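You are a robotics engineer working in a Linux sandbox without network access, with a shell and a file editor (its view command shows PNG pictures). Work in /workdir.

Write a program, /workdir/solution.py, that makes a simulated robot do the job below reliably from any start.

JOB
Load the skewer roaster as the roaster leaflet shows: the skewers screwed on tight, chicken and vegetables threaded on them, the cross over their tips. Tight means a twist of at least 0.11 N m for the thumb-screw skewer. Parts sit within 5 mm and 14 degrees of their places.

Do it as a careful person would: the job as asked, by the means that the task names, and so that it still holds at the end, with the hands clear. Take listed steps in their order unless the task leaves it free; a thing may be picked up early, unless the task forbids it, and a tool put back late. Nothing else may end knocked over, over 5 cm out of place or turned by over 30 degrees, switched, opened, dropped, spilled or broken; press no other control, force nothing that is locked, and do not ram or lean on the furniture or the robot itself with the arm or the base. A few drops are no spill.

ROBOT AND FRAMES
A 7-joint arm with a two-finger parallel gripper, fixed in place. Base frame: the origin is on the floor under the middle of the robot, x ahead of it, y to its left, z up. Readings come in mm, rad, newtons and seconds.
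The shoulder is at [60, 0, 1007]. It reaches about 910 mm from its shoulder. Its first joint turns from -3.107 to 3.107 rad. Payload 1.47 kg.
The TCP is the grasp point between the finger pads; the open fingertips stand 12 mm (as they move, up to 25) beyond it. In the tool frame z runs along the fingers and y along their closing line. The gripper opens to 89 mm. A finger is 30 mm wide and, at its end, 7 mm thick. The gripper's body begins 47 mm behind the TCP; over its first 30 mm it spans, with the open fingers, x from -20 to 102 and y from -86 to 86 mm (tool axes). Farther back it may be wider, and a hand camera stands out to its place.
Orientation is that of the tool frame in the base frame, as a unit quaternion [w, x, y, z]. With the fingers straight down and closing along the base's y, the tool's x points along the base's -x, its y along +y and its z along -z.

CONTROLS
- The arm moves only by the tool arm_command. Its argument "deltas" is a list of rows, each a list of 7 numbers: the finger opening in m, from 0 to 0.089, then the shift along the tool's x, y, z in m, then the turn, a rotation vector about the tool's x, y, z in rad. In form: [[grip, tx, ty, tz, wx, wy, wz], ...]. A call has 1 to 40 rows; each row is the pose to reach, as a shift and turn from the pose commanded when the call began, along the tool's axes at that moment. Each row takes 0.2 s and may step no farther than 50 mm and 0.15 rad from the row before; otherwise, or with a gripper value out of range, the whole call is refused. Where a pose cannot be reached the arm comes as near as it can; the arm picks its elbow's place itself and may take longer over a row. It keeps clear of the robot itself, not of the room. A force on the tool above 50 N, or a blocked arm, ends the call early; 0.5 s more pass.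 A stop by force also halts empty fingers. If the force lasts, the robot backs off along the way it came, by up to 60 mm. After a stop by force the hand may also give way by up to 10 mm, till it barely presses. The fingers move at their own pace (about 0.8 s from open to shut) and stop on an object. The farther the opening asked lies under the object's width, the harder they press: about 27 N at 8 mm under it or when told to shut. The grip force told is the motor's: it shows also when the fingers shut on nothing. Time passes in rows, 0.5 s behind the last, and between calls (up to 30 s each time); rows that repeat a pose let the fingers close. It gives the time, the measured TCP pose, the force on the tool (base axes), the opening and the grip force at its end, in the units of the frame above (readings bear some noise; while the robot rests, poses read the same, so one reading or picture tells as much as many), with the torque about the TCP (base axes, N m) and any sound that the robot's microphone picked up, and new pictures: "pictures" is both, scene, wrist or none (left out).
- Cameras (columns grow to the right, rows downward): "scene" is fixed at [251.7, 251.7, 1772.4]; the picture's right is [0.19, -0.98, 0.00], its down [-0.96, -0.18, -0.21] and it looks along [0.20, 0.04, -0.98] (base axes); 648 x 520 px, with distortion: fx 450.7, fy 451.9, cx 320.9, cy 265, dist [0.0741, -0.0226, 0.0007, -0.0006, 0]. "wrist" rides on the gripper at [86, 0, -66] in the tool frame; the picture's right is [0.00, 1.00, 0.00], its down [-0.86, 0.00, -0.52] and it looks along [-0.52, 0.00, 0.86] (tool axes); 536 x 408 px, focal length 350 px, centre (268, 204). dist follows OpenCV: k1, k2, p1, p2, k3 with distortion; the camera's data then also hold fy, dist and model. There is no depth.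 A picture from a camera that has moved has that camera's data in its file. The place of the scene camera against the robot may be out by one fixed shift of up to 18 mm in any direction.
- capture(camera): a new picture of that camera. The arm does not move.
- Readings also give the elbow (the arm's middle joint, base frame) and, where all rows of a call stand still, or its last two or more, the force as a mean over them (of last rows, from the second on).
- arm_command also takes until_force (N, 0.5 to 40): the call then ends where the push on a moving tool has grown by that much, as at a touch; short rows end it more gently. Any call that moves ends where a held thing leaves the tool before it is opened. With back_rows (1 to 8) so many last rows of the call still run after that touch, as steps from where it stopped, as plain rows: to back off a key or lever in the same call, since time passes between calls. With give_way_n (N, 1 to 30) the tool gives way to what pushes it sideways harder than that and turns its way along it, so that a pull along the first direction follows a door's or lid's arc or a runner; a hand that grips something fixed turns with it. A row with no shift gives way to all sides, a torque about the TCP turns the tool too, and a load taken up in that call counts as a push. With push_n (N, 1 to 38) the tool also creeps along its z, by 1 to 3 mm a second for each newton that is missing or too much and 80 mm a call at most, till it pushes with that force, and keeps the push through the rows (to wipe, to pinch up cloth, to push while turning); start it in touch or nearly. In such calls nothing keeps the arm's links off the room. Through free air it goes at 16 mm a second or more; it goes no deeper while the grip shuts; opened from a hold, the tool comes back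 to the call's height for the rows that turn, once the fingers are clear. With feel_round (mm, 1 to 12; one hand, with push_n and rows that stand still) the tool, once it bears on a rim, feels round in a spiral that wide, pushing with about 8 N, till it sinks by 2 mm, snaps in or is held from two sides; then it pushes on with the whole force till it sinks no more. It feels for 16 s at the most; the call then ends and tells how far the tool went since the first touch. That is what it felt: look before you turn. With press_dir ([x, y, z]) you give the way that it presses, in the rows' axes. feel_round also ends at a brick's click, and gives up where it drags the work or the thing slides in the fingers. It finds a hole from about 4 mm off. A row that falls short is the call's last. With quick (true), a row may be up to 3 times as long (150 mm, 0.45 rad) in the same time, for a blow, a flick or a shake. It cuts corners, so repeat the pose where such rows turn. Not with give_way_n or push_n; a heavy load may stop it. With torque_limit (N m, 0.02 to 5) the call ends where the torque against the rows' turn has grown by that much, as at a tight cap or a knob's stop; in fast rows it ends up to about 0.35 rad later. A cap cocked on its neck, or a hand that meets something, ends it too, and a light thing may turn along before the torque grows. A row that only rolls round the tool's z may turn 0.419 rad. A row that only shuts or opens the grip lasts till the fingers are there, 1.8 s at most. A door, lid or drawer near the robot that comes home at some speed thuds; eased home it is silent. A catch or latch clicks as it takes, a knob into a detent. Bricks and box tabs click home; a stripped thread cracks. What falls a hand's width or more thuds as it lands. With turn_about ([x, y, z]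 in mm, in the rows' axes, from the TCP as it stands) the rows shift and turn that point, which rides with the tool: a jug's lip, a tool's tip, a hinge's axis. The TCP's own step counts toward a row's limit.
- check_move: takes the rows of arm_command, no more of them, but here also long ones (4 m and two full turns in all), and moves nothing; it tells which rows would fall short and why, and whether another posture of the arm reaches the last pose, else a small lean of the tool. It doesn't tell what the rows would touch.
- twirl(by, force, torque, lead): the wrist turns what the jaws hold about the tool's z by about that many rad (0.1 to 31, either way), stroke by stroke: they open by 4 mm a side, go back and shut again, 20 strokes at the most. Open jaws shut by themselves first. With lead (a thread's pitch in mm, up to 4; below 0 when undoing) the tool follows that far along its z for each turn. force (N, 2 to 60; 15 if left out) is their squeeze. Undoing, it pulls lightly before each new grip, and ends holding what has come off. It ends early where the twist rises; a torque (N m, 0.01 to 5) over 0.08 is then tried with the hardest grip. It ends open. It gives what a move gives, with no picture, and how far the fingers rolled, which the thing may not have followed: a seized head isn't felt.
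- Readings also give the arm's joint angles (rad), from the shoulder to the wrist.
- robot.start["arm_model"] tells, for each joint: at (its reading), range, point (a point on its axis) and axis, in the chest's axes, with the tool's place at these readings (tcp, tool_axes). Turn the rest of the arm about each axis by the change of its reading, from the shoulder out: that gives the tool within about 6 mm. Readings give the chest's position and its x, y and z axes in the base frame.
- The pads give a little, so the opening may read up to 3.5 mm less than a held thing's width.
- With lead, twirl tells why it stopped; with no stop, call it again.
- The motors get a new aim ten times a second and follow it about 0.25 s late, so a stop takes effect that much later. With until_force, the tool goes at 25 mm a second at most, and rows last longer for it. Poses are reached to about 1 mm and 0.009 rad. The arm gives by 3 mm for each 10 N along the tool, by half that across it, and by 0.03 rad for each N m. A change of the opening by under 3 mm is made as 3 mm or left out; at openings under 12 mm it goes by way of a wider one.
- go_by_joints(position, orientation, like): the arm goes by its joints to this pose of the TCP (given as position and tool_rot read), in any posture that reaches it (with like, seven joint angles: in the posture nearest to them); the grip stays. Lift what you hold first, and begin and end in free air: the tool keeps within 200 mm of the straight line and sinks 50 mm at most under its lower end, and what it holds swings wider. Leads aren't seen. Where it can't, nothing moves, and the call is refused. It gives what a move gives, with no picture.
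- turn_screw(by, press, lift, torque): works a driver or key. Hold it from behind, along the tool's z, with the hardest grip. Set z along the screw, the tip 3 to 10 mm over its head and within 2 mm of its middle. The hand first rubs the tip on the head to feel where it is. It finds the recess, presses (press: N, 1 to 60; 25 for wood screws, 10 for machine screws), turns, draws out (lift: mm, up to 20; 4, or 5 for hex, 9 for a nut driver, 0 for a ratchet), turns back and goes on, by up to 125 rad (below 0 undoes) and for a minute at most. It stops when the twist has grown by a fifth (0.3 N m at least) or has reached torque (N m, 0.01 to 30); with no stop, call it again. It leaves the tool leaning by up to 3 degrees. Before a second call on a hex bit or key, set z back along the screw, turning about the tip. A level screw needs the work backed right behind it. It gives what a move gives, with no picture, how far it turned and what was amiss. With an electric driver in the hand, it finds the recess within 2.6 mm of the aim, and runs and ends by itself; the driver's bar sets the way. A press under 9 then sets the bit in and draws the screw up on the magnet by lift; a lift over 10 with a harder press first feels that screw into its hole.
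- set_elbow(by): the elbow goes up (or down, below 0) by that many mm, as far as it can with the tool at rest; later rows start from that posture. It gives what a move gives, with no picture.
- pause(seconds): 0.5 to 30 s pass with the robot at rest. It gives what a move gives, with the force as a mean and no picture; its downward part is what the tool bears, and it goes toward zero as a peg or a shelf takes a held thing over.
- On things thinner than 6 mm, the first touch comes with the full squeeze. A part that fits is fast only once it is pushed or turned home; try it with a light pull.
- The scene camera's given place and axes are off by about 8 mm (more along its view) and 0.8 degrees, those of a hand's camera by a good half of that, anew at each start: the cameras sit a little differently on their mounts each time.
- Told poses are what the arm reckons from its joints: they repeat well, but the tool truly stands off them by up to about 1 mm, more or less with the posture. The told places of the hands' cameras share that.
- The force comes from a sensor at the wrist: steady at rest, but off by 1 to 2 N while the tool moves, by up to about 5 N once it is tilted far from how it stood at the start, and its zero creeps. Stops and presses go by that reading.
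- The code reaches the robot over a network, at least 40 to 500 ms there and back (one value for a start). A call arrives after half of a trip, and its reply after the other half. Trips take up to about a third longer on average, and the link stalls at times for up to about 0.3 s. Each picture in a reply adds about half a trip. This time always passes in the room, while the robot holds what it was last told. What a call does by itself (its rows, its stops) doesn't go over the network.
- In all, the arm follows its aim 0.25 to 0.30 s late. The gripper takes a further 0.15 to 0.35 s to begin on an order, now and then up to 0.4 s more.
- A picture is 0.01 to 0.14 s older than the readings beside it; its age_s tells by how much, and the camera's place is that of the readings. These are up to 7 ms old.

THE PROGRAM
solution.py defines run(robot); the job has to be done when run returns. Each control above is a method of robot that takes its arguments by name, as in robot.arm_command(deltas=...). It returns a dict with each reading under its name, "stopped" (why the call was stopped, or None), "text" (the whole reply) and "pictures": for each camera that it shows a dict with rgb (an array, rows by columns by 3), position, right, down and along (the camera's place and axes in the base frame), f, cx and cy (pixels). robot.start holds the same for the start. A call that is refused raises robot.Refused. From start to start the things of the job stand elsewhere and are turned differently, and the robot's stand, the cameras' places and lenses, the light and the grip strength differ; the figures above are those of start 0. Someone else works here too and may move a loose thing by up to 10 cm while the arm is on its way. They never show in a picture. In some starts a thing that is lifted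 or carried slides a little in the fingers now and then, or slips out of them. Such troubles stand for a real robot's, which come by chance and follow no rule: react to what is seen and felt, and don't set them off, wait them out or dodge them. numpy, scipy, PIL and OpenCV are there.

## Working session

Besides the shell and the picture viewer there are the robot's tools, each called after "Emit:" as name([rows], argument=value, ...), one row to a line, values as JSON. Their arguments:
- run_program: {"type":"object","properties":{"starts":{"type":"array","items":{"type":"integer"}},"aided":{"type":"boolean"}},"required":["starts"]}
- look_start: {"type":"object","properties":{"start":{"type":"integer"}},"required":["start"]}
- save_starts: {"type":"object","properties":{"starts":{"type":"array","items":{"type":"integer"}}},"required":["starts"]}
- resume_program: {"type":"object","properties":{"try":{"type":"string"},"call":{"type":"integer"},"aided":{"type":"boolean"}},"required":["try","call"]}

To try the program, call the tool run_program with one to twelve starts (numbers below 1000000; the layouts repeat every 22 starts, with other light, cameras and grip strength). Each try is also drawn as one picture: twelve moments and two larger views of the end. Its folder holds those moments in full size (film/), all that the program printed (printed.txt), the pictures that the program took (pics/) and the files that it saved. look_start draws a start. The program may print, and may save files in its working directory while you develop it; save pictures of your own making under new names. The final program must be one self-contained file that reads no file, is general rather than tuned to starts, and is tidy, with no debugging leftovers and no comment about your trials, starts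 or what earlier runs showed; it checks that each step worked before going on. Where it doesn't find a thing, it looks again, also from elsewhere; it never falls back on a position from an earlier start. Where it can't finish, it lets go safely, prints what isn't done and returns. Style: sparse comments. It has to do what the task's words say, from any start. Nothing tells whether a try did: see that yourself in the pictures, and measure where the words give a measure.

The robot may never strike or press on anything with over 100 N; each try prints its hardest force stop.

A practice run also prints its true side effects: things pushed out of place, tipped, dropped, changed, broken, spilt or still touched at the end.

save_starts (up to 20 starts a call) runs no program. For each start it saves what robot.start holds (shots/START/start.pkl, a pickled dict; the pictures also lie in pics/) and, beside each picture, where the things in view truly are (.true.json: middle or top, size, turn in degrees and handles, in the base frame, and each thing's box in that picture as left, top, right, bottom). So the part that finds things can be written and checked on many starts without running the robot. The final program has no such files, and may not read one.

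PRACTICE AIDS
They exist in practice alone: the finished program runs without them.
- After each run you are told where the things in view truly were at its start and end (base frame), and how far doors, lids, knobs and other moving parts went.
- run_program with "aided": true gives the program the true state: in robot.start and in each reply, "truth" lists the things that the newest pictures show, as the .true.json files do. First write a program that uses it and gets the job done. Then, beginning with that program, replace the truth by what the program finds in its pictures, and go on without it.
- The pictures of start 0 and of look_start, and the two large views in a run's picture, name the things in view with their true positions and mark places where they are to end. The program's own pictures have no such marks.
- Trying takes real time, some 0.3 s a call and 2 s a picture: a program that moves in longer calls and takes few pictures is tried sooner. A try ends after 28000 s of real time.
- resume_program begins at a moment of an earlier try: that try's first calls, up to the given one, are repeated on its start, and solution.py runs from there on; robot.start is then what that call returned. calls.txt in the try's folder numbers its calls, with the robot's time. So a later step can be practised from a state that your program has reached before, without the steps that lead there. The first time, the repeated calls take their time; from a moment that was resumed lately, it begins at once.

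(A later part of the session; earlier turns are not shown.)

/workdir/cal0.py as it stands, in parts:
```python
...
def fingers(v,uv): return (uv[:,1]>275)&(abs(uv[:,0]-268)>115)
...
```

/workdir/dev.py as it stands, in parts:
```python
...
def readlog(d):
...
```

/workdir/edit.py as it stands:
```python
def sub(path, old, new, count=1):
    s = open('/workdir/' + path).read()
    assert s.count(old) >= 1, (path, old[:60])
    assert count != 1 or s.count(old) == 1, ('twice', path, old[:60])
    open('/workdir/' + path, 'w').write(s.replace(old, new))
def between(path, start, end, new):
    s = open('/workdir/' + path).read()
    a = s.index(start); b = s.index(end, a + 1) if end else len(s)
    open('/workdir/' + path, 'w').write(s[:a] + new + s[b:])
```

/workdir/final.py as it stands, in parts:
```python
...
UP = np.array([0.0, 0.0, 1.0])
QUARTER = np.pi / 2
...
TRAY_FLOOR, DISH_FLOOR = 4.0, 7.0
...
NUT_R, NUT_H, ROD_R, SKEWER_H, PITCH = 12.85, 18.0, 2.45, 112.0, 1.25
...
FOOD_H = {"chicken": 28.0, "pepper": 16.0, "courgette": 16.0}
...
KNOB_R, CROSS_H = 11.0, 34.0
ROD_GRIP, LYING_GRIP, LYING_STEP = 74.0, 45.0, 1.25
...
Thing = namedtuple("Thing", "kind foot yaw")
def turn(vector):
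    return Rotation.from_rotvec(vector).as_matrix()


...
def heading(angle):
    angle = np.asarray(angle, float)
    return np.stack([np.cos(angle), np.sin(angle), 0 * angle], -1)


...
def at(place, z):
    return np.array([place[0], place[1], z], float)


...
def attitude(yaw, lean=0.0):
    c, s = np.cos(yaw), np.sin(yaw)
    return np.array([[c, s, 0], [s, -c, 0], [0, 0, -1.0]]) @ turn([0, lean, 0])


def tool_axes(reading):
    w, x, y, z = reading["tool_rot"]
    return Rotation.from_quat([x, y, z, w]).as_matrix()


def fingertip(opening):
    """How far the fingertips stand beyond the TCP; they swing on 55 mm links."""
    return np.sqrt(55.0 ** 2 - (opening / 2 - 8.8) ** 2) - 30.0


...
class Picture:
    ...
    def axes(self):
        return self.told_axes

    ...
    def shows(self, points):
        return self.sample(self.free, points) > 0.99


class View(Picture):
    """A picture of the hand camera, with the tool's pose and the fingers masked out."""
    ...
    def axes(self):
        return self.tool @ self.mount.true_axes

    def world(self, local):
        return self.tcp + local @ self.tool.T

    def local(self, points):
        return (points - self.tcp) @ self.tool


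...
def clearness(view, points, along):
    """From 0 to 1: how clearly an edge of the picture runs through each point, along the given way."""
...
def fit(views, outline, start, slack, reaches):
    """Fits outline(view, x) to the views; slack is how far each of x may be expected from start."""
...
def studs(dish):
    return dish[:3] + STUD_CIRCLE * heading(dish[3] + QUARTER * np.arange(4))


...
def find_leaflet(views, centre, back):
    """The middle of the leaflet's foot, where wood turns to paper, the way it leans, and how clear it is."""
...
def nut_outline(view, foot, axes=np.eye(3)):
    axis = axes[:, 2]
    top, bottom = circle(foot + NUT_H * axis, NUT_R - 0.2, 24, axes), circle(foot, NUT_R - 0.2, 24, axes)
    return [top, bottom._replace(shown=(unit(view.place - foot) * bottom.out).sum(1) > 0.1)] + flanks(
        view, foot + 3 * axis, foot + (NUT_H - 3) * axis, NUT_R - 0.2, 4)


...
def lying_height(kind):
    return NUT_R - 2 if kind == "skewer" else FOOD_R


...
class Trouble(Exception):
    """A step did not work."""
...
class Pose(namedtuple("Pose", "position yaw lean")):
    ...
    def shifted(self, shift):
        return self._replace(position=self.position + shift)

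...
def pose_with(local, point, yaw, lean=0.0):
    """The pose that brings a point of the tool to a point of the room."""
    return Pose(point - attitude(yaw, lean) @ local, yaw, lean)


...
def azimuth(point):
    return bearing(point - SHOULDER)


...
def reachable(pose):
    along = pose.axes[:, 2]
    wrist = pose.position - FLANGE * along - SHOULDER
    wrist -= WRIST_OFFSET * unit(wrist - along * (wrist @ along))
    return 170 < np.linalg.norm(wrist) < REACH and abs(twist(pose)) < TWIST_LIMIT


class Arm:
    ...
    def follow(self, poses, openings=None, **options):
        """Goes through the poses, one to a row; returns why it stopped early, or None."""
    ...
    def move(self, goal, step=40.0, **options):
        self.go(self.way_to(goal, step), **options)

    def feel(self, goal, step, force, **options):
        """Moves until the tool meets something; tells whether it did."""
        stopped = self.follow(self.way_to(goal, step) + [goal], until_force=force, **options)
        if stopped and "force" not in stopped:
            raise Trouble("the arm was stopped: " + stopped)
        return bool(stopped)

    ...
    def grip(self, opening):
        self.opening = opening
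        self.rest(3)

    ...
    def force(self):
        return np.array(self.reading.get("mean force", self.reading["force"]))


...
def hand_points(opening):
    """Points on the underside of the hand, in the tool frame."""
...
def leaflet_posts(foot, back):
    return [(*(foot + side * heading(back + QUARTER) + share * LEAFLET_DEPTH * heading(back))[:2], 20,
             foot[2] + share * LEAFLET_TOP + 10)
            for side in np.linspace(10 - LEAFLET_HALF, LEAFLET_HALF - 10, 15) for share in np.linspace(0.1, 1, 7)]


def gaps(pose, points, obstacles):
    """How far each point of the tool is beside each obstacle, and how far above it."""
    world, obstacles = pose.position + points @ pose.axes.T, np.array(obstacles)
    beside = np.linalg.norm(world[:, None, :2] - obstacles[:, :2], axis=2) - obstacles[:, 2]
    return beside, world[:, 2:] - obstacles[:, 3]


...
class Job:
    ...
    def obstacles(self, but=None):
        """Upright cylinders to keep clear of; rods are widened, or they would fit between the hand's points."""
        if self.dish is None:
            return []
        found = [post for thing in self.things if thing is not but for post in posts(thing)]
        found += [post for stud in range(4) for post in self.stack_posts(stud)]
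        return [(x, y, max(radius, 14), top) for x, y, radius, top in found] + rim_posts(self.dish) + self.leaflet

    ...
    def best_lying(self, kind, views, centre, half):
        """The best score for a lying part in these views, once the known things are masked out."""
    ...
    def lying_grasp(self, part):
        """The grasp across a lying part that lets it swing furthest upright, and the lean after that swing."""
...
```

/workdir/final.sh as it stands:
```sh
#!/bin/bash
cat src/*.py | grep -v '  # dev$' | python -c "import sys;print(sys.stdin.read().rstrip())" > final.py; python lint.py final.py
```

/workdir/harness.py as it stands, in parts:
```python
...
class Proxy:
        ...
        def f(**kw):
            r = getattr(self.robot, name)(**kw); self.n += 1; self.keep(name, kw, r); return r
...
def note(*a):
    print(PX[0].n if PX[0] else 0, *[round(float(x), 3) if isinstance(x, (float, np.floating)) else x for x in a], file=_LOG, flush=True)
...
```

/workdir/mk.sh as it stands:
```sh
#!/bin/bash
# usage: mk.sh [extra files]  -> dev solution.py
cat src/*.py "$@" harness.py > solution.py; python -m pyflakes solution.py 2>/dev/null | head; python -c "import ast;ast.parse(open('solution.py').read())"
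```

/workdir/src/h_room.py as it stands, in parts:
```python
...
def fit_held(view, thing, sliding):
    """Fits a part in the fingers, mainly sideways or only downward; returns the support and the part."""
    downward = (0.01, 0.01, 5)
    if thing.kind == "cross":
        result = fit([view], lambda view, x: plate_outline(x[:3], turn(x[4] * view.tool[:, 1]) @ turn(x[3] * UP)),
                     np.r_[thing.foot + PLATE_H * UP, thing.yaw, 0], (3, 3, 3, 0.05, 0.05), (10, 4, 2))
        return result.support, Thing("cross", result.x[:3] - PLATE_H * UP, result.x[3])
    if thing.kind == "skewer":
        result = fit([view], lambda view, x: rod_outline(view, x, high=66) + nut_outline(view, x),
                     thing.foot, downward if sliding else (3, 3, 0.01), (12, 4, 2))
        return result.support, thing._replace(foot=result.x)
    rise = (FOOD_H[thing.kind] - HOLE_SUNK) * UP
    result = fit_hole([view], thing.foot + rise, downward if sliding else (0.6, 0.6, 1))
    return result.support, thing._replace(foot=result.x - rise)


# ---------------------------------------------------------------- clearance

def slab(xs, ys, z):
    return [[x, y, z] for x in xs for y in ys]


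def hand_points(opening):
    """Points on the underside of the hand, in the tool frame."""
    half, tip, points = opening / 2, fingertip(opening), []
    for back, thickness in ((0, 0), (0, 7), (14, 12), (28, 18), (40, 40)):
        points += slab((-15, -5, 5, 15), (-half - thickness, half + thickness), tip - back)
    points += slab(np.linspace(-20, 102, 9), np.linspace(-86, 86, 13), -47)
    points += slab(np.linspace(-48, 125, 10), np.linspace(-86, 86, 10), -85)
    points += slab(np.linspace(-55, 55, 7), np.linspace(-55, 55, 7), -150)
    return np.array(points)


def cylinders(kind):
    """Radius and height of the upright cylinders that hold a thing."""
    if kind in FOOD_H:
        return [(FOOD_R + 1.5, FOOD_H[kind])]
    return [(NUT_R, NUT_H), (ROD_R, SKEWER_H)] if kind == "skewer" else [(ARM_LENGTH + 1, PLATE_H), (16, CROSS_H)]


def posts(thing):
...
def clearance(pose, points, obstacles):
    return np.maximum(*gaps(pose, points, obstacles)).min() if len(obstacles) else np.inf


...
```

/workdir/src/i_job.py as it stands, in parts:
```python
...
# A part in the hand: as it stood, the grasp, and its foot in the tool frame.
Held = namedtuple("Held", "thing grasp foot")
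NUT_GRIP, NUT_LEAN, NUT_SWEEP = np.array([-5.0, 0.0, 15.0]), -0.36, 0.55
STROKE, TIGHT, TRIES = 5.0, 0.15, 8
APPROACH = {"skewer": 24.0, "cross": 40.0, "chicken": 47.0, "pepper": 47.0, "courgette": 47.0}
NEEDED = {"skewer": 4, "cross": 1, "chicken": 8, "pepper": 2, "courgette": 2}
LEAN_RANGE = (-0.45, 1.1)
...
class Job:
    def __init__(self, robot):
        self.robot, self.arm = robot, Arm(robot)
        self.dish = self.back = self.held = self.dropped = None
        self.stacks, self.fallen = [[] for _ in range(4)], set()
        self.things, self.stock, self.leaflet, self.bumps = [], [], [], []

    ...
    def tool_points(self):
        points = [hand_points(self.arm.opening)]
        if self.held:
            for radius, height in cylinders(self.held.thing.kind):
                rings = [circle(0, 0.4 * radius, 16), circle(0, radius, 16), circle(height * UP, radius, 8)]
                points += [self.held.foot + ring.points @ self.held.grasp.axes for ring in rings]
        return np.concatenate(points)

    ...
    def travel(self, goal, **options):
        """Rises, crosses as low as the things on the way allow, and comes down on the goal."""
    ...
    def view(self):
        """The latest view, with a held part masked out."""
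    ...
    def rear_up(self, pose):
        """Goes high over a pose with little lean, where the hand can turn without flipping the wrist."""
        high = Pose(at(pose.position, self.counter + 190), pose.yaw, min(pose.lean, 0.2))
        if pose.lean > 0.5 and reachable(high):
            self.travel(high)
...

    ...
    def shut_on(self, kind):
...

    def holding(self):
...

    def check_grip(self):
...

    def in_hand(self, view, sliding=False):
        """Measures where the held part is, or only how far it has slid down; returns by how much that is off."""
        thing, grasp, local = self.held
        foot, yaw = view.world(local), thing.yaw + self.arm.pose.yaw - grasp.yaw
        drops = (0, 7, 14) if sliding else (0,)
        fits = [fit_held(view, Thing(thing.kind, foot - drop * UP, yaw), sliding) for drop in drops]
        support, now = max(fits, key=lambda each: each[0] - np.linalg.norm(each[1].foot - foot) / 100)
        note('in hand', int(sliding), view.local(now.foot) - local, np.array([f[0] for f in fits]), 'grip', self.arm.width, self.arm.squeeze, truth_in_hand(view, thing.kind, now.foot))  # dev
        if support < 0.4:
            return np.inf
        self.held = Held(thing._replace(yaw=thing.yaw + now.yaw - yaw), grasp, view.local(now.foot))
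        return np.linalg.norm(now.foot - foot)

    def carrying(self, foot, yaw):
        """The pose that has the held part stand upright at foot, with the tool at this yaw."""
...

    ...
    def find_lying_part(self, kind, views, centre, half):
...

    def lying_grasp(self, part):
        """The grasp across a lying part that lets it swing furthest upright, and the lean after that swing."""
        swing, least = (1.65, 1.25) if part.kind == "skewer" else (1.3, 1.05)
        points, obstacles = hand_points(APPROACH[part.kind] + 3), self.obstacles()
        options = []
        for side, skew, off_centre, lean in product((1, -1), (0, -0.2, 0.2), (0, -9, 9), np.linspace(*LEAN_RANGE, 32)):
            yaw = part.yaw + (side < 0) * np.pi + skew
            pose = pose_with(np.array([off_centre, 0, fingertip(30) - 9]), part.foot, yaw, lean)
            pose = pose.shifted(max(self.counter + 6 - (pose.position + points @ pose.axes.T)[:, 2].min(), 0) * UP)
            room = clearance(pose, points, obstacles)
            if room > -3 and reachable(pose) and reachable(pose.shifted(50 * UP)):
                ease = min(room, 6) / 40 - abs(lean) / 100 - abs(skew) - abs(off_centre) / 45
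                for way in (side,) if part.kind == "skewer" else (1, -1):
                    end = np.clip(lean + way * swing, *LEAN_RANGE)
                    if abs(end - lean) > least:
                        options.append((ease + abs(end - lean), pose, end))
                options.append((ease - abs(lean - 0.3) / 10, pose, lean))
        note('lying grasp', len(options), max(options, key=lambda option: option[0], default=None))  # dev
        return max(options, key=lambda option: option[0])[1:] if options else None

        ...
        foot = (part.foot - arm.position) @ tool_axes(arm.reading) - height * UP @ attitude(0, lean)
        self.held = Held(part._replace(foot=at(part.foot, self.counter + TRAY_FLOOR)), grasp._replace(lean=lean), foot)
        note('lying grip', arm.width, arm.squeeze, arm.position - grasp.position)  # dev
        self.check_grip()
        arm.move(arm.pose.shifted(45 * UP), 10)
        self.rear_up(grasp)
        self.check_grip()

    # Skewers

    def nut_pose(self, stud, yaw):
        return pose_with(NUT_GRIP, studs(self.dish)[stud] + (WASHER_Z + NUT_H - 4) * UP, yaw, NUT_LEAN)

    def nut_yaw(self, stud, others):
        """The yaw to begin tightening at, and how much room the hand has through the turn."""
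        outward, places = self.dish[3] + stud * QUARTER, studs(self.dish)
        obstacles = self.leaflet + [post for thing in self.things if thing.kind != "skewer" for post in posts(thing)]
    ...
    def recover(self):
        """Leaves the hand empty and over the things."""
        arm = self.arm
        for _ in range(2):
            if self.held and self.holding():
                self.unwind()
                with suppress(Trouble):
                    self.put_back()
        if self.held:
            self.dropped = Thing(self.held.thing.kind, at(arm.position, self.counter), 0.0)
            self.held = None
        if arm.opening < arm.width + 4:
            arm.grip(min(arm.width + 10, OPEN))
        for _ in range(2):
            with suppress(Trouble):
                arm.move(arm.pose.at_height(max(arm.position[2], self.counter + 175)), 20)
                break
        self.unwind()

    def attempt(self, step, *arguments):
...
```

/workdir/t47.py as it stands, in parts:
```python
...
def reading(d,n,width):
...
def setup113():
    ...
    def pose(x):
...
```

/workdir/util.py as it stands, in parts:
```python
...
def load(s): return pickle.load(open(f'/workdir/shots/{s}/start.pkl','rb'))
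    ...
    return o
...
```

View /workdir/v/t47.png

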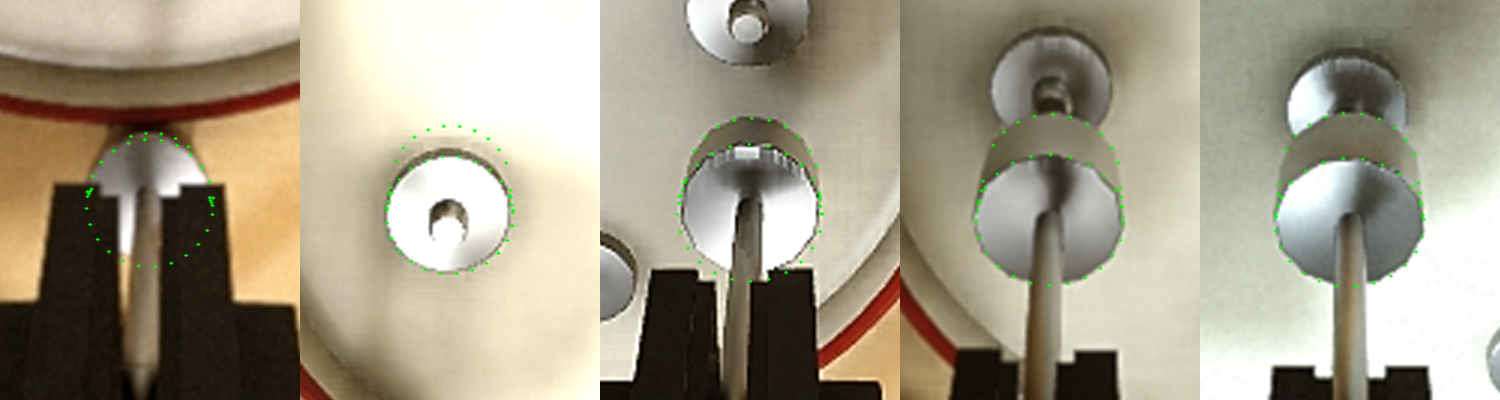

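```bash
cd /workdir; awk '$1>=255 && $1<=300' runs/026_start76/log.txt | cut -c1-170 | head -24; python - <<'E'
from dev import *
L=readlog('026_start76')
for n in (259,261,262,263,264,265,266,267):
    print(n,L[n]['position'],L[n]['gripper_width'],L[n]['stopped'],[(t['centre'],t['tilt']) for t in L[n].get('truth') or [] if 'skewer' in t['name']])
print(L[262]['pictures']['wrist']['file'])
im=[cv2.imread(L[n]['pictures']['wrist']['file']) for n in range(255,275) if 'wrist' in L[n]['pictures']][:6]
cv2.imwrite('v/t47.png',np.hstack([cv2.resize(i,None,fx=.6,fy=.6) for i in im]))
E
```

```text
255 refine [-0.   -0.02 -0.28] 0.91 0.877 73
255 take [684.71   1.9  743.44] twist -0.003 lean 0.0 room 71.955 ERR [  50.71 -194.1    -7.56] -30
257 grip 4.8 26.1 [-0.11  0.   -0.03]
258 in hand 0 [ 0.5  -0.17  0.01] [0.87] grip 4.8 26.5 TRUE [ -49.72 -194.63   -7.84] tilt 0
261 redo [-0.63 -1.28 -0.88] 0.004
262 track [-0.17 -0.12 -0.06 -0.  ] 0.969 160
262 in hand 1 [-0.01  0.01  0.44] [0.34 0.29 0.32] grip 4.8 26.5 TRUE [72.7  32.49 26.49] tilt 0
265 stud False [ 0.49 -0.07 -5.18] [ 0.41 -0.36 98.96]
265 TROUBLE the nut does not meet the stud
267 redo [1.51 0.05 5.69] 0.012
268 redo [2.91 0.35 4.79] 0.011
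269 redo [-3.49  0.55 -6.81] 0.014
271 STOP stopped in row 13: the force on the tool changed by as much as was ask
274 redo [-1.3 -0.2  0.5] 0.0
275 redo [ 0.9 -0.1 -0.6] 0.0
278 == screw_on 3
280 redo [-0.23 -0.19  0.96] 0.001
284 dish again [ 0.4   0.13  0.22 -0.  ] 0.984 [-0.03 -0.06 -0.03  0.02]
285 redo [ 0.38 -0.21 -1.09] 0.005
287 TROUBLE the skewer is not where it was
289 == screw_on 3
294 redo [-0.93  0.67  0.57] 0.004
295 dish again [-0.04 -0.14  0.26  0.  ] 0.976 [-0.02 -0.08 -0.02  0.02]
298 survey [383.74 411.41 739.41] ['co', 'co', 'ch', 'ch', 'ch', 'pe', 'ch', 'pe', 'ch', 'ch', 'ch', 'cr', 'ch']
259 [684.7, 1.5, 849.8] 4.8 None [([521.0, 195.0, 807.0], 0), ([634.0, 196.0, 807.0], 0), ([577.0, 252.0, 807.0], 0)]
261 [576.9, 137.5, 875.5] 4.8 None [([521.0, 195.0, 807.0], 0), ([634.0, 196.0, 807.0], 0), ([577.0, 252.0, 807.0], 0)]
262 [577.8, 139.3, 877.0] 4.8 None [([521.0, 195.0, 807.0], 0), ([634.0, 196.0, 807.0], 0), ([577.0, 252.0, 807.0], 0)]
263 [577.5, 138.8, 868.9] 4.8 None [([521.0, 195.0, 807.0], 0), ([634.0, 196.0, 807.0], 0), ([577.0, 252.0, 807.0], 0)]
264 [577.5, 138.9, 859.3] 4.8 None [([521.0, 195.0, 807.0], 0), ([634.0, 196.0, 807.0], 0), ([577.0, 252.0, 807.0], 0)]
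265 [577.8, 138.6, 851.2] 4.8 None [([521.0, 195.0, 807.0], 0), ([634.0, 196.0, 807.0], 0), ([577.0, 252.0, 807.0], 0)]
266 [685.0, 2.4, 877.1] 4.8 None [([521.0, 195.0, 807.0], 0), ([634.0, 196.0, 807.0], 0), ([577.0, 252.0, 807.0], 0)]
267 [686.4, 2.0, 866.6] 4.8 None [([521.0, 195.0, 807.0], 0), ([634.0, 196.0, 807.0], 0), ([577.0, 252.0, 807.0], 0)]
/workdir/runs/026_start76/pics/306_wrist.png
```

View /workdir/v/t47.png

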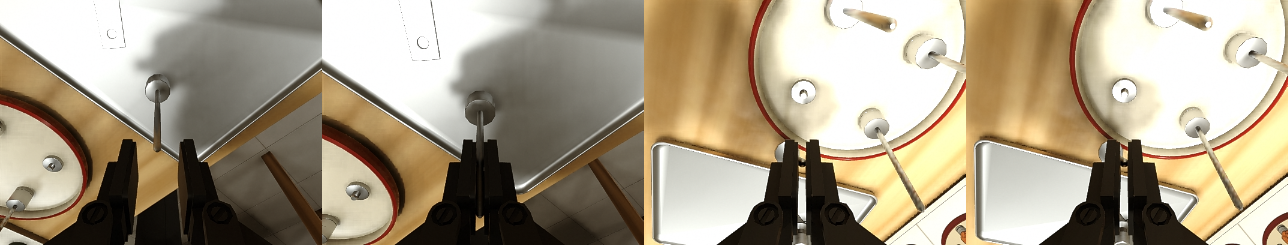

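```bash
cd /workdir; cat > t48.py <<'E'
from t47 import *
m,dish=setup113(); d='033_start113'
V=[View(reading(d,n,88.7),m) for n in (11,12,14,16,17,19,20,22)]
foot,back,score=find_leaflet(V,dish.x[:3],azimuth(dish.x[:3])); print(foot,back,score)
T=json.load(open('shots/113/pics/000_scene.true.json')); T=T if isinstance(T,list) else T['things']
things=[]
for t in T:
    k=next((k for k in ('chicken','pepper','courgette','cross','skewer') if k in t['name'] and 'leaflet' not in t['name'] and 'dish' not in t['name']),None)
    if k: things.append((k,at(t['centre'],t['foot_top_z'][0]-.5),np.radians(t['yaw'])))
print([(k,f.round()) for k,f,_ in things if k=='skewer'],len(things))
pickle.dump(dict(mount=vars(m),dish=dish.x,back=back,leaflet=leaflet_posts(foot,back),stock=things),open('s113.pkl','wb'))
E
python t48.py; cat > res113.py <<'E'

import pickle
def job113(robot):
    s = pickle.load(open('/workdir/s113.pkl', 'rb'))
    robot.start = robot.arm_command(deltas=[[0.0 if robot.start['gripper_width'] < 8 else robot.start['gripper_width'] / 1000, 0, 0, 0, 0, 0, 0]], pictures='wrist')
    job = Job(robot); vars(job.arm.mount).update(s['mount']); job.dish, job.back, job.leaflet = s['dish'], s['back'], s['leaflet']
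    job.stock = [Thing(*t) for t in s['stock']]; job.things = [t for t in job.stock if t.kind != 'skewer']
    job.stacks = [[], ['skewer'], ['skewer'], ['skewer']]
    if job.arm.width < 8 and job.arm.width > 3:
        job.arm.opening = 0.0
        job.held = Held(Thing('skewer', np.array([560.5, -37.5, 743.5]), 0.0), job.arm.pose._replace(lean=0.0), np.array([0, 0, 99.0]))
    return job
E
cat > exp_carry.py <<'E'
def run(robot):
    job = job113(robot); arm = job.arm
    place = studs(job.dish)[0]; goal = job.carrying(place + 38 * UP, azimuth(place) + STROKE / 2)
    def go(poses, **o):
        print(len(poses))
        for k in range(0, len(poses), 3):
            arm.follow(poses[k:k + 3], pictures='wrist')
            t = [t for t in arm.reading.get('truth') or [] if 'skewer' in t['name'] and t['centre'][2] != 807]
            print(k, arm.position, round(np.degrees(arm.pose.yaw)), arm.width, arm.force(), [(x['centre'], x['tilt']) for x in t])
    arm.go = go
    job.travel(goal)
E
./mk.sh res113.py exp_carry.py
```

```text
[517.98 459.39 739.51] 0.8519040438654334 0.8177822828292847
[('skewer', array([494.,  37., 744.])), ('skewer', array([560., -38., 744.])), ('skewer', array([545.,  82., 744.]))] 16
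```

Emit:
resume_program(try="033_start113", call=228, aided=true)

```text
start 113: the program ran to its end; ended at 646 s after 10 calls; force stops 0; side effects: none; picture: runs/037_start113/film.png
truly, at the start (base frame, mm): spiced chicken chunk middle [273.0, 567.0, 758.0], turned -43.0 degrees; spiced chicken chunk middle [328.0, 516.0, 758.0], turned -3.0 degrees; red pepper chunk middle [383.0, 465.0, 752.0], turned -43.0 degrees; spiced chicken chunk middle [148.0, 419.0, 758.0], turned -103.0 degrees; spiced chicken chunk middle [281.0, 464.0, 758.0], turned 22.0 degrees; courgette round middle [289.0, 362.0, 752.0], turned -23.0 degrees; spiced chicken chunk middle [228.0, 657.0, 754.0], turned -87.0 degrees; spiced chicken chunk middle [233.0, 413.0, 758.0], turned 47.0 degrees; courgette round middle [241.0, 311.0, 752.0], turned -3.0 degrees; spiced chicken chunk middle [73.0, 499.0, 754.0], turned -101.0 degrees; spiced chicken chunk middle [186.0, 361.0, 758.0], turned 72.0 degrees; red pepper chunk middle [338.0, 427.0, 752.0], turned -6.0 degrees; top cross middle [657.0, 114.0, 761.0], turned -49.0 degrees; thumb-screw skewer middle [494.0, 37.0, 800.0], turned -49.0 degrees; thumb-screw skewer middle [560.0, -38.0, 800.0], turned -49.0 degrees; thumb-screw skewer middle [545.0, 82.0, 800.0], turned -49.0 degrees
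truly, at the end (base frame, mm): spiced chicken chunk middle [273.0, 567.0, 758.0], turned -43.0 degrees; spiced chicken chunk middle [328.0, 516.0, 758.0], turned -3.0 degrees; red pepper chunk middle [383.0, 465.0, 752.0], turned -43.0 degrees; spiced chicken chunk middle [148.0, 419.0, 758.0], turned -103.0 degrees; spiced chicken chunk middle [281.0, 464.0, 758.0], turned 22.0 degrees; courgette round middle [289.0, 362.0, 752.0], turned -23.0 degrees; spiced chicken chunk middle [228.0, 657.0, 754.0], turned -87.0 degrees; spiced chicken chunk middle [233.0, 413.0, 758.0], turned 47.0 degrees; courgette round middle [241.0, 311.0, 752.0], turned -3.0 degrees; spiced chicken chunk middle [73.0, 499.0, 754.0], turned -101.0 degrees; spiced chicken chunk middle [186.0, 361.0, 758.0], turned 72.0 degrees; red pepper chunk middle [338.0, 427.0, 752.0], turned -6.0 degrees; top cross middle [657.0, 114.0, 761.0], turned -49.0 degrees; thumb-screw skewer middle [380.0, 267.0, 807.0], turned 134.0 degrees; thumb-screw skewer middle [591.0, 91.0, 752.0], turned 35.0 degrees; thumb-screw skewer middle [436.0, 324.0, 807.0], turned 122.0 degrees
27
0 [561.4 -24.5 877. ] 7 4.9 [-0.1  0.   0.1] [([561.0, -24.0, 835.0], 0)]
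3 [562.9  15.4 876.6] 29 4.9 [ 0.3  0.1 -0.8] [([563.0, 16.0, 834.0], 0)]
6 [561.3  54.3 876.1] 51 4.9 [-0.2  0.1 -0.6] [([561.0, 55.0, 834.0], 0)]
9 [556.6  93.8 876.1] 73 4.9 [ 0.   0.2 -0.5] [([556.0, 94.0, 834.0], 0)]
12 [548.4 132.8 876.4] 95 4.9 [ 0.1  0.  -0.8] [([548.0, 133.0, 834.0], 0)]
15 [537.3 170.6 875.9] 117 0.0 [-0.4  0.  -0.3] [([591.0, 91.0, 752.0], 96)]
18 [524.4 208.6 878. ] 138 0.0 [-0.4  0.5  0.2] [([591.0, 91.0, 752.0], 96)]
21 [506.9 244.7 877.3] 160 0.0 [-0.1  0.1  0.1] [([591.0, 91.0, 752.0], 96)]
24 [493.8 268.1 876.8] 175 0.0 [0.  0.1 0.1] [([591.0, 91.0, 752.0], 96)]
```

```bash
cd /workdir; cp final.py solution.py; cat > t49.py <<'E'
from t47 import *
s=pickle.load(open('s113.pkl','rb')); m,_=setup113()
job=Job.__new__(Job); job.dish,job.back,job.leaflet=s['dish'],s['back'],s['leaflet']; job.stock=[Thing(*t) for t in s['stock']]
job.things=[t for t in job.stock if t.kind!='skewer']; job.stacks=[[],['skewer'],['skewer'],['skewer']]; job.bumps=[]; job.held=None
if __name__=='__main__':
  for n in (298,324,357,386,436,458):
    v=View(reading('033_start113',n,88.7),m); sc,part=job.best_lying('skewer',[v],np.array([480,250,740.]),30)
    plan=job.lying_grasp(part); pose,end=plan; P=hand_points(27); W=pose.position+P@pose.axes.T
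    ob=np.array(job.obstacles()); g=np.maximum(*gaps(pose,P,ob)); i,j=np.unravel_index(g.argmin(),g.shape)
    print(n,round(sc,2),part.foot,round(np.degrees(part.yaw)),'| pose',pose.position,round(np.degrees(pose.yaw)),round(pose.lean,2),'end',round(end,2),'room %.1f'%g.min(),P[i],ob[j],'low %.1f'%W[:,2].min(),'rod in tool',(at(part.foot,755)-pose.position)@pose.axes)
E
python t49.py
```

```text
298 0.99 [476.87 237.52 752.36] 105 | pose [483.09 225.03 770.12] 116 1.1 end 1.1 room 1.5 [ 15.  -31.5  -3.2] [437.98 211.11  14.   862.51] low 745.5 rod in tool [-7.15 -0.   19.29]
324 0.94 [480.33 240.91 752.36] 108 | pose [487.   229.09 770.86] 119 1.05 end 1.05 room -1.9 [-5.  20.5 24.8] [494.48 267.75  14.   757.51] low 745.5 rod in tool [-7.   -0.   19.66]
357 0.97 [476.85 240.76 752.36] 111 | pose [483.31 223.93 770.12] 111 1.1 end 1.1 room -1.2 [ 15.  -53.5 -15.2] [437.98 211.11  14.   862.51] low 745.5 rod in tool [-5.3  -0.   22.93]
386 1.0 [476.2  240.1  752.36] 114 | pose [481.87 227.36 770.12] 114 1.1 end 1.1 room -2.1 [ 15.  -53.5 -15.2] [437.98 211.11  14.   862.51] low 745.5 rod in tool [-7.15 -0.   19.29]
436 0.94 [479.62 241.62 752.36] 114 | pose [486.96 225.15 770.12] 114 1.1 end 1.1 room 0.2 [ 15.  -53.5 -15.2] [437.98 211.11  14.   862.51] low 745.5 rod in tool [-5.3   0.   22.93]
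458 0.94 [477.34 240.61 752.36] 114 | pose [483.01 227.87 770.12] 114 1.1 end 1.1 room -2.8 [ 15.  -53.5 -15.2] [437.98 211.11  14.   862.51] low 745.5 rod in tool [-7.15 -0.   19.29]
```

```bash
cd /workdir; cat edit.py; grep -n "def fit_held" -B2 -A18 src/*.py | cut -c1-60 | head -3; grep -n "def screw_on" -A24 src/i_job.py; grep -n "def let_go" -A8 src/i_job.py; grep -n "def holding" -A8 src/i_job.py; grep -n "40\.0\|hand_points(40)" src/i_job.py
```

```text
def sub(path, old, new, count=1):
    s = open('/workdir/' + path).read()
    assert s.count(old) >= 1, (path, old[:60])
    assert count != 1 or s.count(old) == 1, ('twice', path, old[:60])
    open('/workdir/' + path, 'w').write(s.replace(old, new))
def between(path, start, end, new):
    s = open('/workdir/' + path).read()
    a = s.index(start); b = s.index(end, a + 1) if end else len(s)
    open('/workdir/' + path, 'w').write(s[:a] + new + s[b:])
src/h_room.py-20-
src/h_room.py-21-
src/h_room.py:22:def fit_held(view, thing, sliding):
562:    def screw_on(self, stud):
563-        yaw = azimuth(studs(self.dish)[stud]) + STROKE / 2
564-
565-        def over_stud(height):
566-            return self.carrying(studs(self.dish)[stud] + (STUD_Z + height) * UP, yaw)
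567-
568-        if not (self.dropped and self.shows_rod(stud)):
569-            self.fetch("skewer")
570-            self.hover(lambda: over_stud(20))
571-            if not self.catch_thread(over_stud):
572-                if self.hover(lambda: over_stud(20)) > 1.5 or not self.catch_thread(over_stud):
573-                    raise Trouble("the thread does not catch")
574-            self.arm.grip(14.0)
575-        self.held = self.dropped = None
576-        self.stacks[stud] = ["skewer"]
577-
578-    def shows_rod(self, stud):
579-        foot = studs(self.dish)[stud] + STUD_Z * UP
580-        views = self.look_around(foot + 40 * UP, 300, (-1.0, 0, 1.0))
581-        return any(score > 0.7 for _, score in find_rods(views, foot, 3, foot[2]))
582-
583-    def catch_thread(self, over_stud):
584-        """Sets the nut on the stud, turns it once, and pulls lightly to see whether it holds."""
585-        arm = self.arm
586-        arm.move(over_stud(12), 6)
379:    def let_go(self):
380-        arm, kind = self.arm, self.held.thing.kind
381-        arm.grip(APPROACH[kind])
382-        self.held = None
383-        arm.move(arm.pose.shifted(50 * UP), 15)
384-
385-    def level_places(self, kind):
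386-        places = [thing.foot for thing in self.stock if thing.kind == kind]
387-        return places + [self.dish[:3] + DISH_FLOOR * UP] * (kind == "skewer")
352:    def holding(self):
353-        kind, width = self.held.thing.kind, self.arm.width
354-        if kind in FOOD_H:
355-            return self.arm.squeeze > 1
356-        return abs(width - 2 * (ROD_R if kind == "skewer" else KNOB_R)) < (2.5 if kind == "skewer" else 4)
357-
358-    def check_grip(self):
359-        if not self.holding():
360-            raise Trouble(f"the {self.held.thing.kind} is not in the fingers")
7:APPROACH = {"skewer": 24.0, "cross": 40.0, "chicken": 47.0, "pepper": 47.0, "courgette": 47.0}
543:                room = min(clearance(pose, hand_points(40), obstacles) for pose in poses)
632:        arm.opening = 40.0
671:        arm.grip(40.0)
```

```bash
cd /workdir; cat > e7.py <<'E'
from edit import *
J='src/i_job.py'
sub('src/h_room.py','''    return result.support, thing._replace(foot=result.x - rise)
''','''    return result.support, thing._replace(foot=result.x - rise)


def fit_swung(view, foot):
    """How far a held skewer has swung away from the camera, and its foot; an unseen nut is behind the fingers."""
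    pads = view.world(np.array([0, 0, fingertip(view.opening) - 6]))

    def placed(slide, swing):
        axes = turn(-swing * view.tool[:, 1])
        return pads + axes @ (foot - slide * UP - pads), axes

    def outline(view, x):
        return nut_outline(view, *placed(*x))

    def score(x):
        edges = outline(view, x)
        return (sum((clearness(view, edge.points, edge.along) * edge.shown).sum() for edge in edges)
                / (6 + sum((view.shows(edge.points) & edge.shown).sum() for edge in edges)))

    starts = sorted(product(np.arange(-4, 33, 4), np.arange(-0.6, 0.6, 0.012)), key=score)[-4:]
    fits = [fit([view], outline, start, (4, 0.05), (3, 2)) for start in starts]
    options = [(each.support * each.seen / (each.seen + 6), *each.x) for each in fits if each.x[0] < 36]
    support, slide, swing = max(options, default=(0, 0, 0))
    if support < 0.5:
        slide, swing = 25, 0.5
    return swing, placed(slide, swing)[0]
''')
sub(J,'''        if support < 0.4:
            return np.inf
        self.held = Held(thing._replace(yaw=thing.yaw + now.yaw - yaw)''','''        if sliding and thing.kind == "skewer" and support < 0.5:
            swing, swung = fit_swung(view, foot)
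            note('swung', swing, swung - foot)  # dev
            if np.linalg.norm(swung - foot) > 7:
                self.held = Held(thing, grasp._replace(lean=grasp.lean + swing), view.local(swung))
                raise Trouble("the skewer has swung in the fingers")
        if support < 0.4:
            return np.inf
        self.held = Held(thing._replace(yaw=thing.yaw + now.yaw - yaw)''')
between(J,'    def holding(self):','    def check_grip','''    def holding(self):
        kind, arm = self.held.thing.kind, self.arm
        sizes = [(2 * ROD_R, 2.5), (2 * NUT_R, 3.5)] if kind == "skewer" else [(2 * KNOB_R, 4)]
        return arm.squeeze > 1 and (kind in FOOD_H or any(abs(arm.width - size) < slack for size, slack in sizes))

''')
sub(J,'''        arm.grip(APPROACH[kind])
        self.held = None
''','''        arm.grip(max(APPROACH[kind], arm.width + 9))
        self.held, self.overhang = None, []
''')
sub(J,'''at(arm.position, self.counter), 0.0)
            self.held = None
''','''at(arm.position, self.counter), 0.0)
            self.held, self.overhang = None, []
''')
sub(J,'self.things, self.stock, self.leaflet, self.bumps = [], [], [], []','self.things, self.stock, self.leaflet = [], [], []\n        self.bumps, self.tried, self.overhang = [], [], []')
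sub(J,'points = [hand_points(self.arm.opening)]','points = [hand_points(self.arm.opening), np.reshape(self.overhang, (-1, 3))]')
sub(J,'NUT_GRIP, NUT_LEAN, NUT_SWEEP = np.array([-5.0, 0.0, 15.0]), -0.36, 0.55','NUT_GRIP, NUT_LEAN, NUT_SWEEP, NUT_OPENING = np.array([-5.0, 0.0, 15.0]), -0.36, 0.55, 40.0')
sub(J,'hand_points(40)','hand_points(NUT_OPENING)'); sub(J,'arm.opening = 40.0','arm.opening = NUT_OPENING'); sub(J,'arm.grip(40.0)','arm.grip(NUT_OPENING)')
between(J,'    def lying_grasp(self, part):','    # Skewers','''    def lying_grasps(self, part, hold, opening):
        """The free grasps across a lying part at a point of its axis: how easy each is, its pose and its side."""
        points, obstacles = hand_points(opening), self.obstacles()
        for side, skew, off_centre, lean in product((1, -1), (0, -0.2, 0.2), (0, -9, 9), np.linspace(*LEAN_RANGE, 32)):
            yaw = part.yaw + (side < 0) * np.pi + skew
            pose = pose_with(np.array([off_centre, 0, fingertip(30) - 9]), hold, yaw, lean)
            pose = pose.shifted(max(self.counter + 6 - (pose.position + points @ pose.axes.T)[:, 2].min(), 0) * UP)
            room = clearance(pose, points, obstacles)
            if room > -3 and reachable(pose) and reachable(pose.shifted(50 * UP)):
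                repeats = sum(np.linalg.norm(place - pose.position) < 12 for place in self.tried)
                yield min(room, 6) / 40 - abs(lean) / 100 - abs(skew) - abs(off_centre) / 45 - 0.7 * repeats, pose, side

    def plan_lift(self, part):
        """The lift that swings a lying part furthest upright; failing that, one that only carries it."""
        skewer, opening = part.kind == "skewer", APPROACH[part.kind] + 3
        swing, least = (1.65, 1.25) if skewer else (1.3, 1.05)
        shoulder = part.foot + (NUT_H - LYING_GRIP) * heading(part.yaw) + 20 * UP
        options = []
        for ease, pose, side in self.lying_grasps(part, part.foot, opening):
            if skewer and side * (shoulder - pose.position) @ pose.axes[:, 0] > -13:
                continue
            for way in (side,) if skewer else (1, -1):
                end = np.clip(pose.lean + way * swing, *LEAN_RANGE)
                if abs(end - pose.lean) > least:
                    options.append((ease + abs(end - pose.lean), Lift(pose, opening, part.foot, end)))
            options.append((ease - abs(pose.lean - 0.3) / 10, Lift(pose, opening, part.foot, pose.lean)))
        if skewer:
            nut = part.foot + (NUT_H / 2 - LYING_GRIP) * heading(part.yaw) + 5 * UP
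            options += [(ease + 0.1 - abs(pose.lean - 0.3) / 10, Lift(pose, NUT_OPENING, nut, pose.lean))
                        for ease, pose, _ in self.lying_grasps(part, nut, NUT_OPENING)]
        note('lying grasp', len(options), max(options, key=lambda option: option[0], default=None))  # dev
        return max(options, key=lambda option: option[0], default=(0, None))[1]

    def lift_lying(self, kind, views, centre, half):
        """Lifts a lying part so that setting it down swings it upright, or else brings it into the open."""
        part = self.find_lying_part(kind, views, centre, half)
        lift = part and self.plan_lift(part)
        if not lift:
            return
        arm, grasp = self.arm, lift.grasp
        self.tried.append(grasp.position)
        arm.opening = lift.opening
        self.rear_up(grasp)
        self.travel(grasp.shifted(45 * UP))
        if arm.feel(grasp.shifted(-5 * UP if kind == "skewer" else 0), 3, 4):
            arm.move(arm.pose.shifted(1.5 * UP))
        self.shut_on(kind)
        flat, axes = lift.lean == grasp.lean, tool_axes(arm.reading)
        height = lying_height(kind) if flat else FOOD_H.get(kind, 2 * LYING_GRIP) / 2
        foot = (lift.hold - arm.position) @ axes - height * UP @ attitude(0, lift.lean)
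        self.held = Held(part._replace(foot=at(lift.hold, self.counter + TRAY_FLOOR)), grasp._replace(lean=lift.lean), foot)
        if flat and kind == "skewer":
            rod = part.foot + (np.linspace(0, SKEWER_H, 12)[:, None] - LYING_GRIP) * heading(part.yaw)
            self.overhang = (rod - arm.position) @ axes
        note('lying grip', arm.width, arm.squeeze, arm.position - grasp.position)  # dev
        self.check_grip()
        arm.move(arm.pose.shifted(45 * UP), 10)
        self.rear_up(grasp)
        self.check_grip()

''')
sub(J,'''Held = namedtuple("Held", "thing grasp foot")
''','''Held = namedtuple("Held", "thing grasp foot")
# How to lift a lying part: the pose and opening, the point held, and the lean to set it down with.
Lift = namedtuple("Lift", "grasp opening hold lean")
''')
E
python e7.py; ./final.sh
cat > t50.py <<'E'
from t49 import *
from multiprocessing import Pool
job.tried=[]; job.overhang=[]
D=s['dish'].copy(); L0=list(job.leaflet); T0=list(job.things)
def case(i):
    rng=np.random.default_rng(i); n=i%4
    place=np.array([(437,267),(612,231),(448,-171),(578,195),(401,301),(471,372)][i//4%6],float)
    dyaw=np.radians(45) if place[1]<0 else 0.0
    sh=at(place,0)-at(D,0); job.dish=np.r_[place,D[2],dyaw]; job.things=[]
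    job.back=0.0 if place[1]<0 else np.pi/4; job.leaflet=leaflet_posts(job.dish[:3]+192*heading(job.back),job.back)
    job.stacks=[[] for _ in range(4)]
    for k in rng.permutation(4)[:n]: job.stacks[k]=['skewer']
    S=studs(job.dish)
    while True:
        yaw=rng.uniform(-np.pi,np.pi); foot=job.dish[:3]+np.r_[rng.uniform(-90,90,2),0]; ax=foot+np.linspace(0,112,29)[:,None]*heading(yaw)
        rad=np.where(np.linspace(0,112,29)<=18,12.8,2.5); side=heading(yaw+QUARTER)
        pts=np.r_[ax+rad[:,None]*side,ax-rad[:,None]*side,ax]
        if np.linalg.norm((pts-job.dish[:3])[:,:2],axis=1).max()<92 and all(np.linalg.norm((pts-p)[:,:2],axis=1).min()>(13 if job.stacks[k] else 4) for k,p in enumerate(S)): break
    part=Thing('skewer',at(foot+LYING_GRIP*heading(yaw),D[2]+12.85),yaw); l=job.plan_lift(part)
    return n,i//4%6,'none' if not l else 'nut' if l.opening==40 else 'flat' if l.lean==l.grasp.lean else 'swing'
if __name__=='__main__':
    v=View(reading('033_start113',298,88.7),m); sc,part=job.best_lying('skewer',[v],np.array([480,250,740.]),30); print(job.plan_lift(part))
    import collections,os; t=time.time()
    R=Pool(os.cpu_count()).map(case,range(192))
    for n in range(4): print('rods',n,collections.Counter(r[2] for r in R if r[0]==n))
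    for p in range(6): print('place',p,collections.Counter(r[2] for r in R if r[1]==p))
    print(time.time()-t)
E
OMP_NUM_THREADS=1 python t50.py
```

```text
unused globals ['run']
unused methods [] unused attrs ['bright']
unknown self. {'lean', '_replace', 'yaw'}
long [(1534, 124)]
Lift(grasp=Pose(position=array([489.8 , 189.27, 769.69]), yaw=np.float64(1.8325957145940461), lean=np.float64(1.1)), opening=40.0, hold=array([486.19, 202.74, 757.36]), lean=np.float64(1.1))
rods 0 Counter({'swing': 46, 'nut': 2})
rods 1 Counter({'nut': 22, 'swing': 21, 'flat': 5})
rods 2 Counter({'nut': 27, 'swing': 9, 'none': 8, 'flat': 4})
rods 3 Counter({'nut': 22, 'none': 19, 'swing': 6, 'flat': 1})
place 0 Counter({'swing': 13, 'nut': 13, 'none': 5, 'flat': 1})
place 1 Counter({'swing': 14, 'nut': 13, 'none': 5})
place 2 Counter({'nut': 13, 'swing': 11, 'flat': 5, 'none': 3})
place 3 Counter({'swing': 17, 'nut': 10, 'none': 5})
place 4 Counter({'swing': 16, 'nut': 11, 'none': 4, 'flat': 1})
place 5 Counter({'nut': 13, 'swing': 11, 'none': 5, 'flat': 3})
164.13806700706482
```

```bash
cd /workdir; cat > e8.py <<'E'
from edit import *
J='src/i_job.py'
sub(J,'def lying_grasps(self, part, hold, opening):','def lying_grasps(self, part, hold, opening, skews):')
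sub(J,'product((1, -1), (0, -0.2, 0.2), (0, -9, 9)','product((1, -1), skews, (0, -9, 9)')
sub(J,'self.lying_grasps(part, part.foot, opening):','self.lying_grasps(part, part.foot, opening, (0, -0.2, 0.2)):')
sub(J,'self.lying_grasps(part, nut, NUT_OPENING)]','self.lying_grasps(part, nut, NUT_OPENING, np.linspace(-0.6, 0.6, 7))]')
sub(J,'''        self.held = Held(part._replace(foot=at(lift.hold, self.counter + TRAY_FLOOR)), grasp._replace(lean=lift.lean), foot)
''','''        thing = part._replace(foot=at(lift.hold, self.counter + TRAY_FLOOR))
        self.held = Held(thing, grasp._replace(lean=lift.lean), foot)
''')
E
python e8.py; ./final.sh; sed -i "s/'nut' if l.opening==40/('nut%d'%round(abs(wrap(l.grasp.yaw-yaw,np.pi))*10)) if l.opening==40/" t50.py; OMP_NUM_THREADS=1 python t50.py | grep -v place
```

```text
unused globals ['run']
unused methods [] unused attrs ['bright']
unknown self. {'_replace', 'yaw', 'lean'}
long []
Lift(grasp=Pose(position=array([489.8 , 189.27, 769.69]), yaw=np.float64(1.8325957145940461), lean=np.float64(1.1)), opening=40.0, hold=array([486.19, 202.74, 757.36]), lean=np.float64(1.1))
rods 0 Counter({'swing': 46, 'nut0': 2})
rods 1 Counter({'nut0': 21, 'swing': 21, 'flat': 5, 'nut2': 1})
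rods 2 Counter({'nut0': 19, 'swing': 9, 'nut2': 7, 'flat': 4, 'none': 4, 'nut4': 3, 'nut6': 2})
rods 3 Counter({'nut0': 20, 'none': 13, 'swing': 6, 'nut6': 3, 'nut4': 3, 'nut2': 2, 'flat': 1})
267.99136996269226
```

```bash
cd /workdir; cat > exp_113.py <<'E'
def run(robot):
    job = job113(robot)
    if job.held:
        def once(kind): del job.fetch
        job.fetch = once
    else:
        job.dropped = Thing('skewer', job.dish[:3], 0.0); job.arm.grip(20.0); job.recover()
    try:
        for step in (job.screw_on, job.run_down, job.tighten): job.attempt(step, 0)
        print('done')
    except Trouble as e: print('stopped', e)
E
./mk.sh res113.py exp_113.py
```

```text
(no output)
```

Emit:
resume_program(try="033_start113", call=230, aided=true)

```text
start 113: the program ran to its end; ended at 853 s after 79 calls; force stops 0; side effects: none; picture: runs/038_start113/film.png
truly, at the start (base frame, mm): spiced chicken chunk middle [273.0, 567.0, 758.0], turned -43.0 degrees; spiced chicken chunk middle [328.0, 516.0, 758.0], turned -3.0 degrees; red pepper chunk middle [383.0, 465.0, 752.0], turned -43.0 degrees; spiced chicken chunk middle [148.0, 419.0, 758.0], turned -103.0 degrees; spiced chicken chunk middle [281.0, 464.0, 758.0], turned 22.0 degrees; courgette round middle [289.0, 362.0, 752.0], turned -23.0 degrees; spiced chicken chunk middle [228.0, 657.0, 754.0], turned -87.0 degrees; spiced chicken chunk middle [233.0, 413.0, 758.0], turned 47.0 degrees; courgette round middle [241.0, 311.0, 752.0], turned -3.0 degrees; spiced chicken chunk middle [73.0, 499.0, 754.0], turned -101.0 degrees; spiced chicken chunk middle [186.0, 361.0, 758.0], turned 72.0 degrees; red pepper chunk middle [338.0, 427.0, 752.0], turned -6.0 degrees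; top cross middle [657.0, 114.0, 761.0], turned -49.0 degrees; thumb-screw skewer middle [494.0, 37.0, 800.0], turned -49.0 degrees; thumb-screw skewer middle [560.0, -38.0, 800.0], turned -49.0 degrees; thumb-screw skewer middle [545.0, 82.0, 800.0], turned -49.0 degrees
truly, at the end (base frame, mm): spiced chicken chunk middle [273.0, 567.0, 758.0], turned -43.0 degrees; spiced chicken chunk middle [328.0, 516.0, 758.0], turned -3.0 degrees; red pepper chunk middle [383.0, 465.0, 752.0], turned -43.0 degrees; spiced chicken chunk middle [148.0, 419.0, 758.0], turned -103.0 degrees; spiced chicken chunk middle [281.0, 464.0, 758.0], turned 22.0 degrees; courgette round middle [289.0, 362.0, 752.0], turned -23.0 degrees; spiced chicken chunk middle [228.0, 657.0, 754.0], turned -87.0 degrees; spiced chicken chunk middle [233.0, 413.0, 758.0], turned 47.0 degrees; courgette round middle [241.0, 311.0, 752.0], turned -3.0 degrees; spiced chicken chunk middle [73.0, 499.0, 754.0], turned -101.0 degrees; spiced chicken chunk middle [186.0, 361.0, 758.0], turned 72.0 degrees; red pepper chunk middle [338.0, 427.0, 752.0], turned -6.0 degrees; top cross middle [657.0, 114.0, 761.0], turned -49.0 degrees; thumb-screw skewer middle [380.0, 267.0, 807.0], turned 134.0 degrees; thumb-screw skewer middle [493.0, 267.0, 807.0], turned -148.0 degrees; thumb-screw skewer middle [436.0, 324.0, 807.0], turned 122.0 degrees
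Trying again, since the skewer has swung in the fingers.
done
```

Emit:
resume_program(try="033_start113", call=237, aided=true)

```text
start 113: the program ran to its end; ended at 1059 s after 136 calls; force stops 0; side effects: none; picture: runs/039_start113/film.png
truly, at the start (base frame, mm): spiced chicken chunk middle [273.0, 567.0, 758.0], turned -43.0 degrees; spiced chicken chunk middle [328.0, 516.0, 758.0], turned -3.0 degrees; red pepper chunk middle [383.0, 465.0, 752.0], turned -43.0 degrees; spiced chicken chunk middle [148.0, 419.0, 758.0], turned -103.0 degrees; spiced chicken chunk middle [281.0, 464.0, 758.0], turned 22.0 degrees; courgette round middle [289.0, 362.0, 752.0], turned -23.0 degrees; spiced chicken chunk middle [228.0, 657.0, 754.0], turned -87.0 degrees; spiced chicken chunk middle [233.0, 413.0, 758.0], turned 47.0 degrees; courgette round middle [241.0, 311.0, 752.0], turned -3.0 degrees; spiced chicken chunk middle [73.0, 499.0, 754.0], turned -101.0 degrees; spiced chicken chunk middle [186.0, 361.0, 758.0], turned 72.0 degrees; red pepper chunk middle [338.0, 427.0, 752.0], turned -6.0 degrees; top cross middle [657.0, 114.0, 761.0], turned -49.0 degrees; thumb-screw skewer middle [494.0, 37.0, 800.0], turned -49.0 degrees; thumb-screw skewer middle [560.0, -38.0, 800.0], turned -49.0 degrees; thumb-screw skewer middle [545.0, 82.0, 800.0], turned -49.0 degrees
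truly, at the end (base frame, mm): spiced chicken chunk middle [273.0, 567.0, 758.0], turned -43.0 degrees; spiced chicken chunk middle [328.0, 516.0, 758.0], turned -3.0 degrees; red pepper chunk middle [383.0, 465.0, 752.0], turned -43.0 degrees; spiced chicken chunk middle [148.0, 419.0, 758.0], turned -103.0 degrees; spiced chicken chunk middle [281.0, 464.0, 758.0], turned 22.0 degrees; courgette round middle [289.0, 362.0, 752.0], turned -23.0 degrees; spiced chicken chunk middle [228.0, 657.0, 754.0], turned -87.0 degrees; spiced chicken chunk middle [233.0, 413.0, 758.0], turned 47.0 degrees; courgette round middle [241.0, 311.0, 752.0], turned -3.0 degrees; spiced chicken chunk middle [73.0, 499.0, 754.0], turned -101.0 degrees; spiced chicken chunk middle [186.0, 361.0, 758.0], turned 72.0 degrees; red pepper chunk middle [338.0, 427.0, 752.0], turned -6.0 degrees; top cross middle [657.0, 114.0, 761.0], turned -49.0 degrees; thumb-screw skewer middle [380.0, 267.0, 807.0], turned 134.0 degrees; thumb-screw skewer middle [493.0, 268.0, 807.0], turned 71.0 degrees; thumb-screw skewer middle [436.0, 324.0, 807.0], turned 122.0 degrees
done
```

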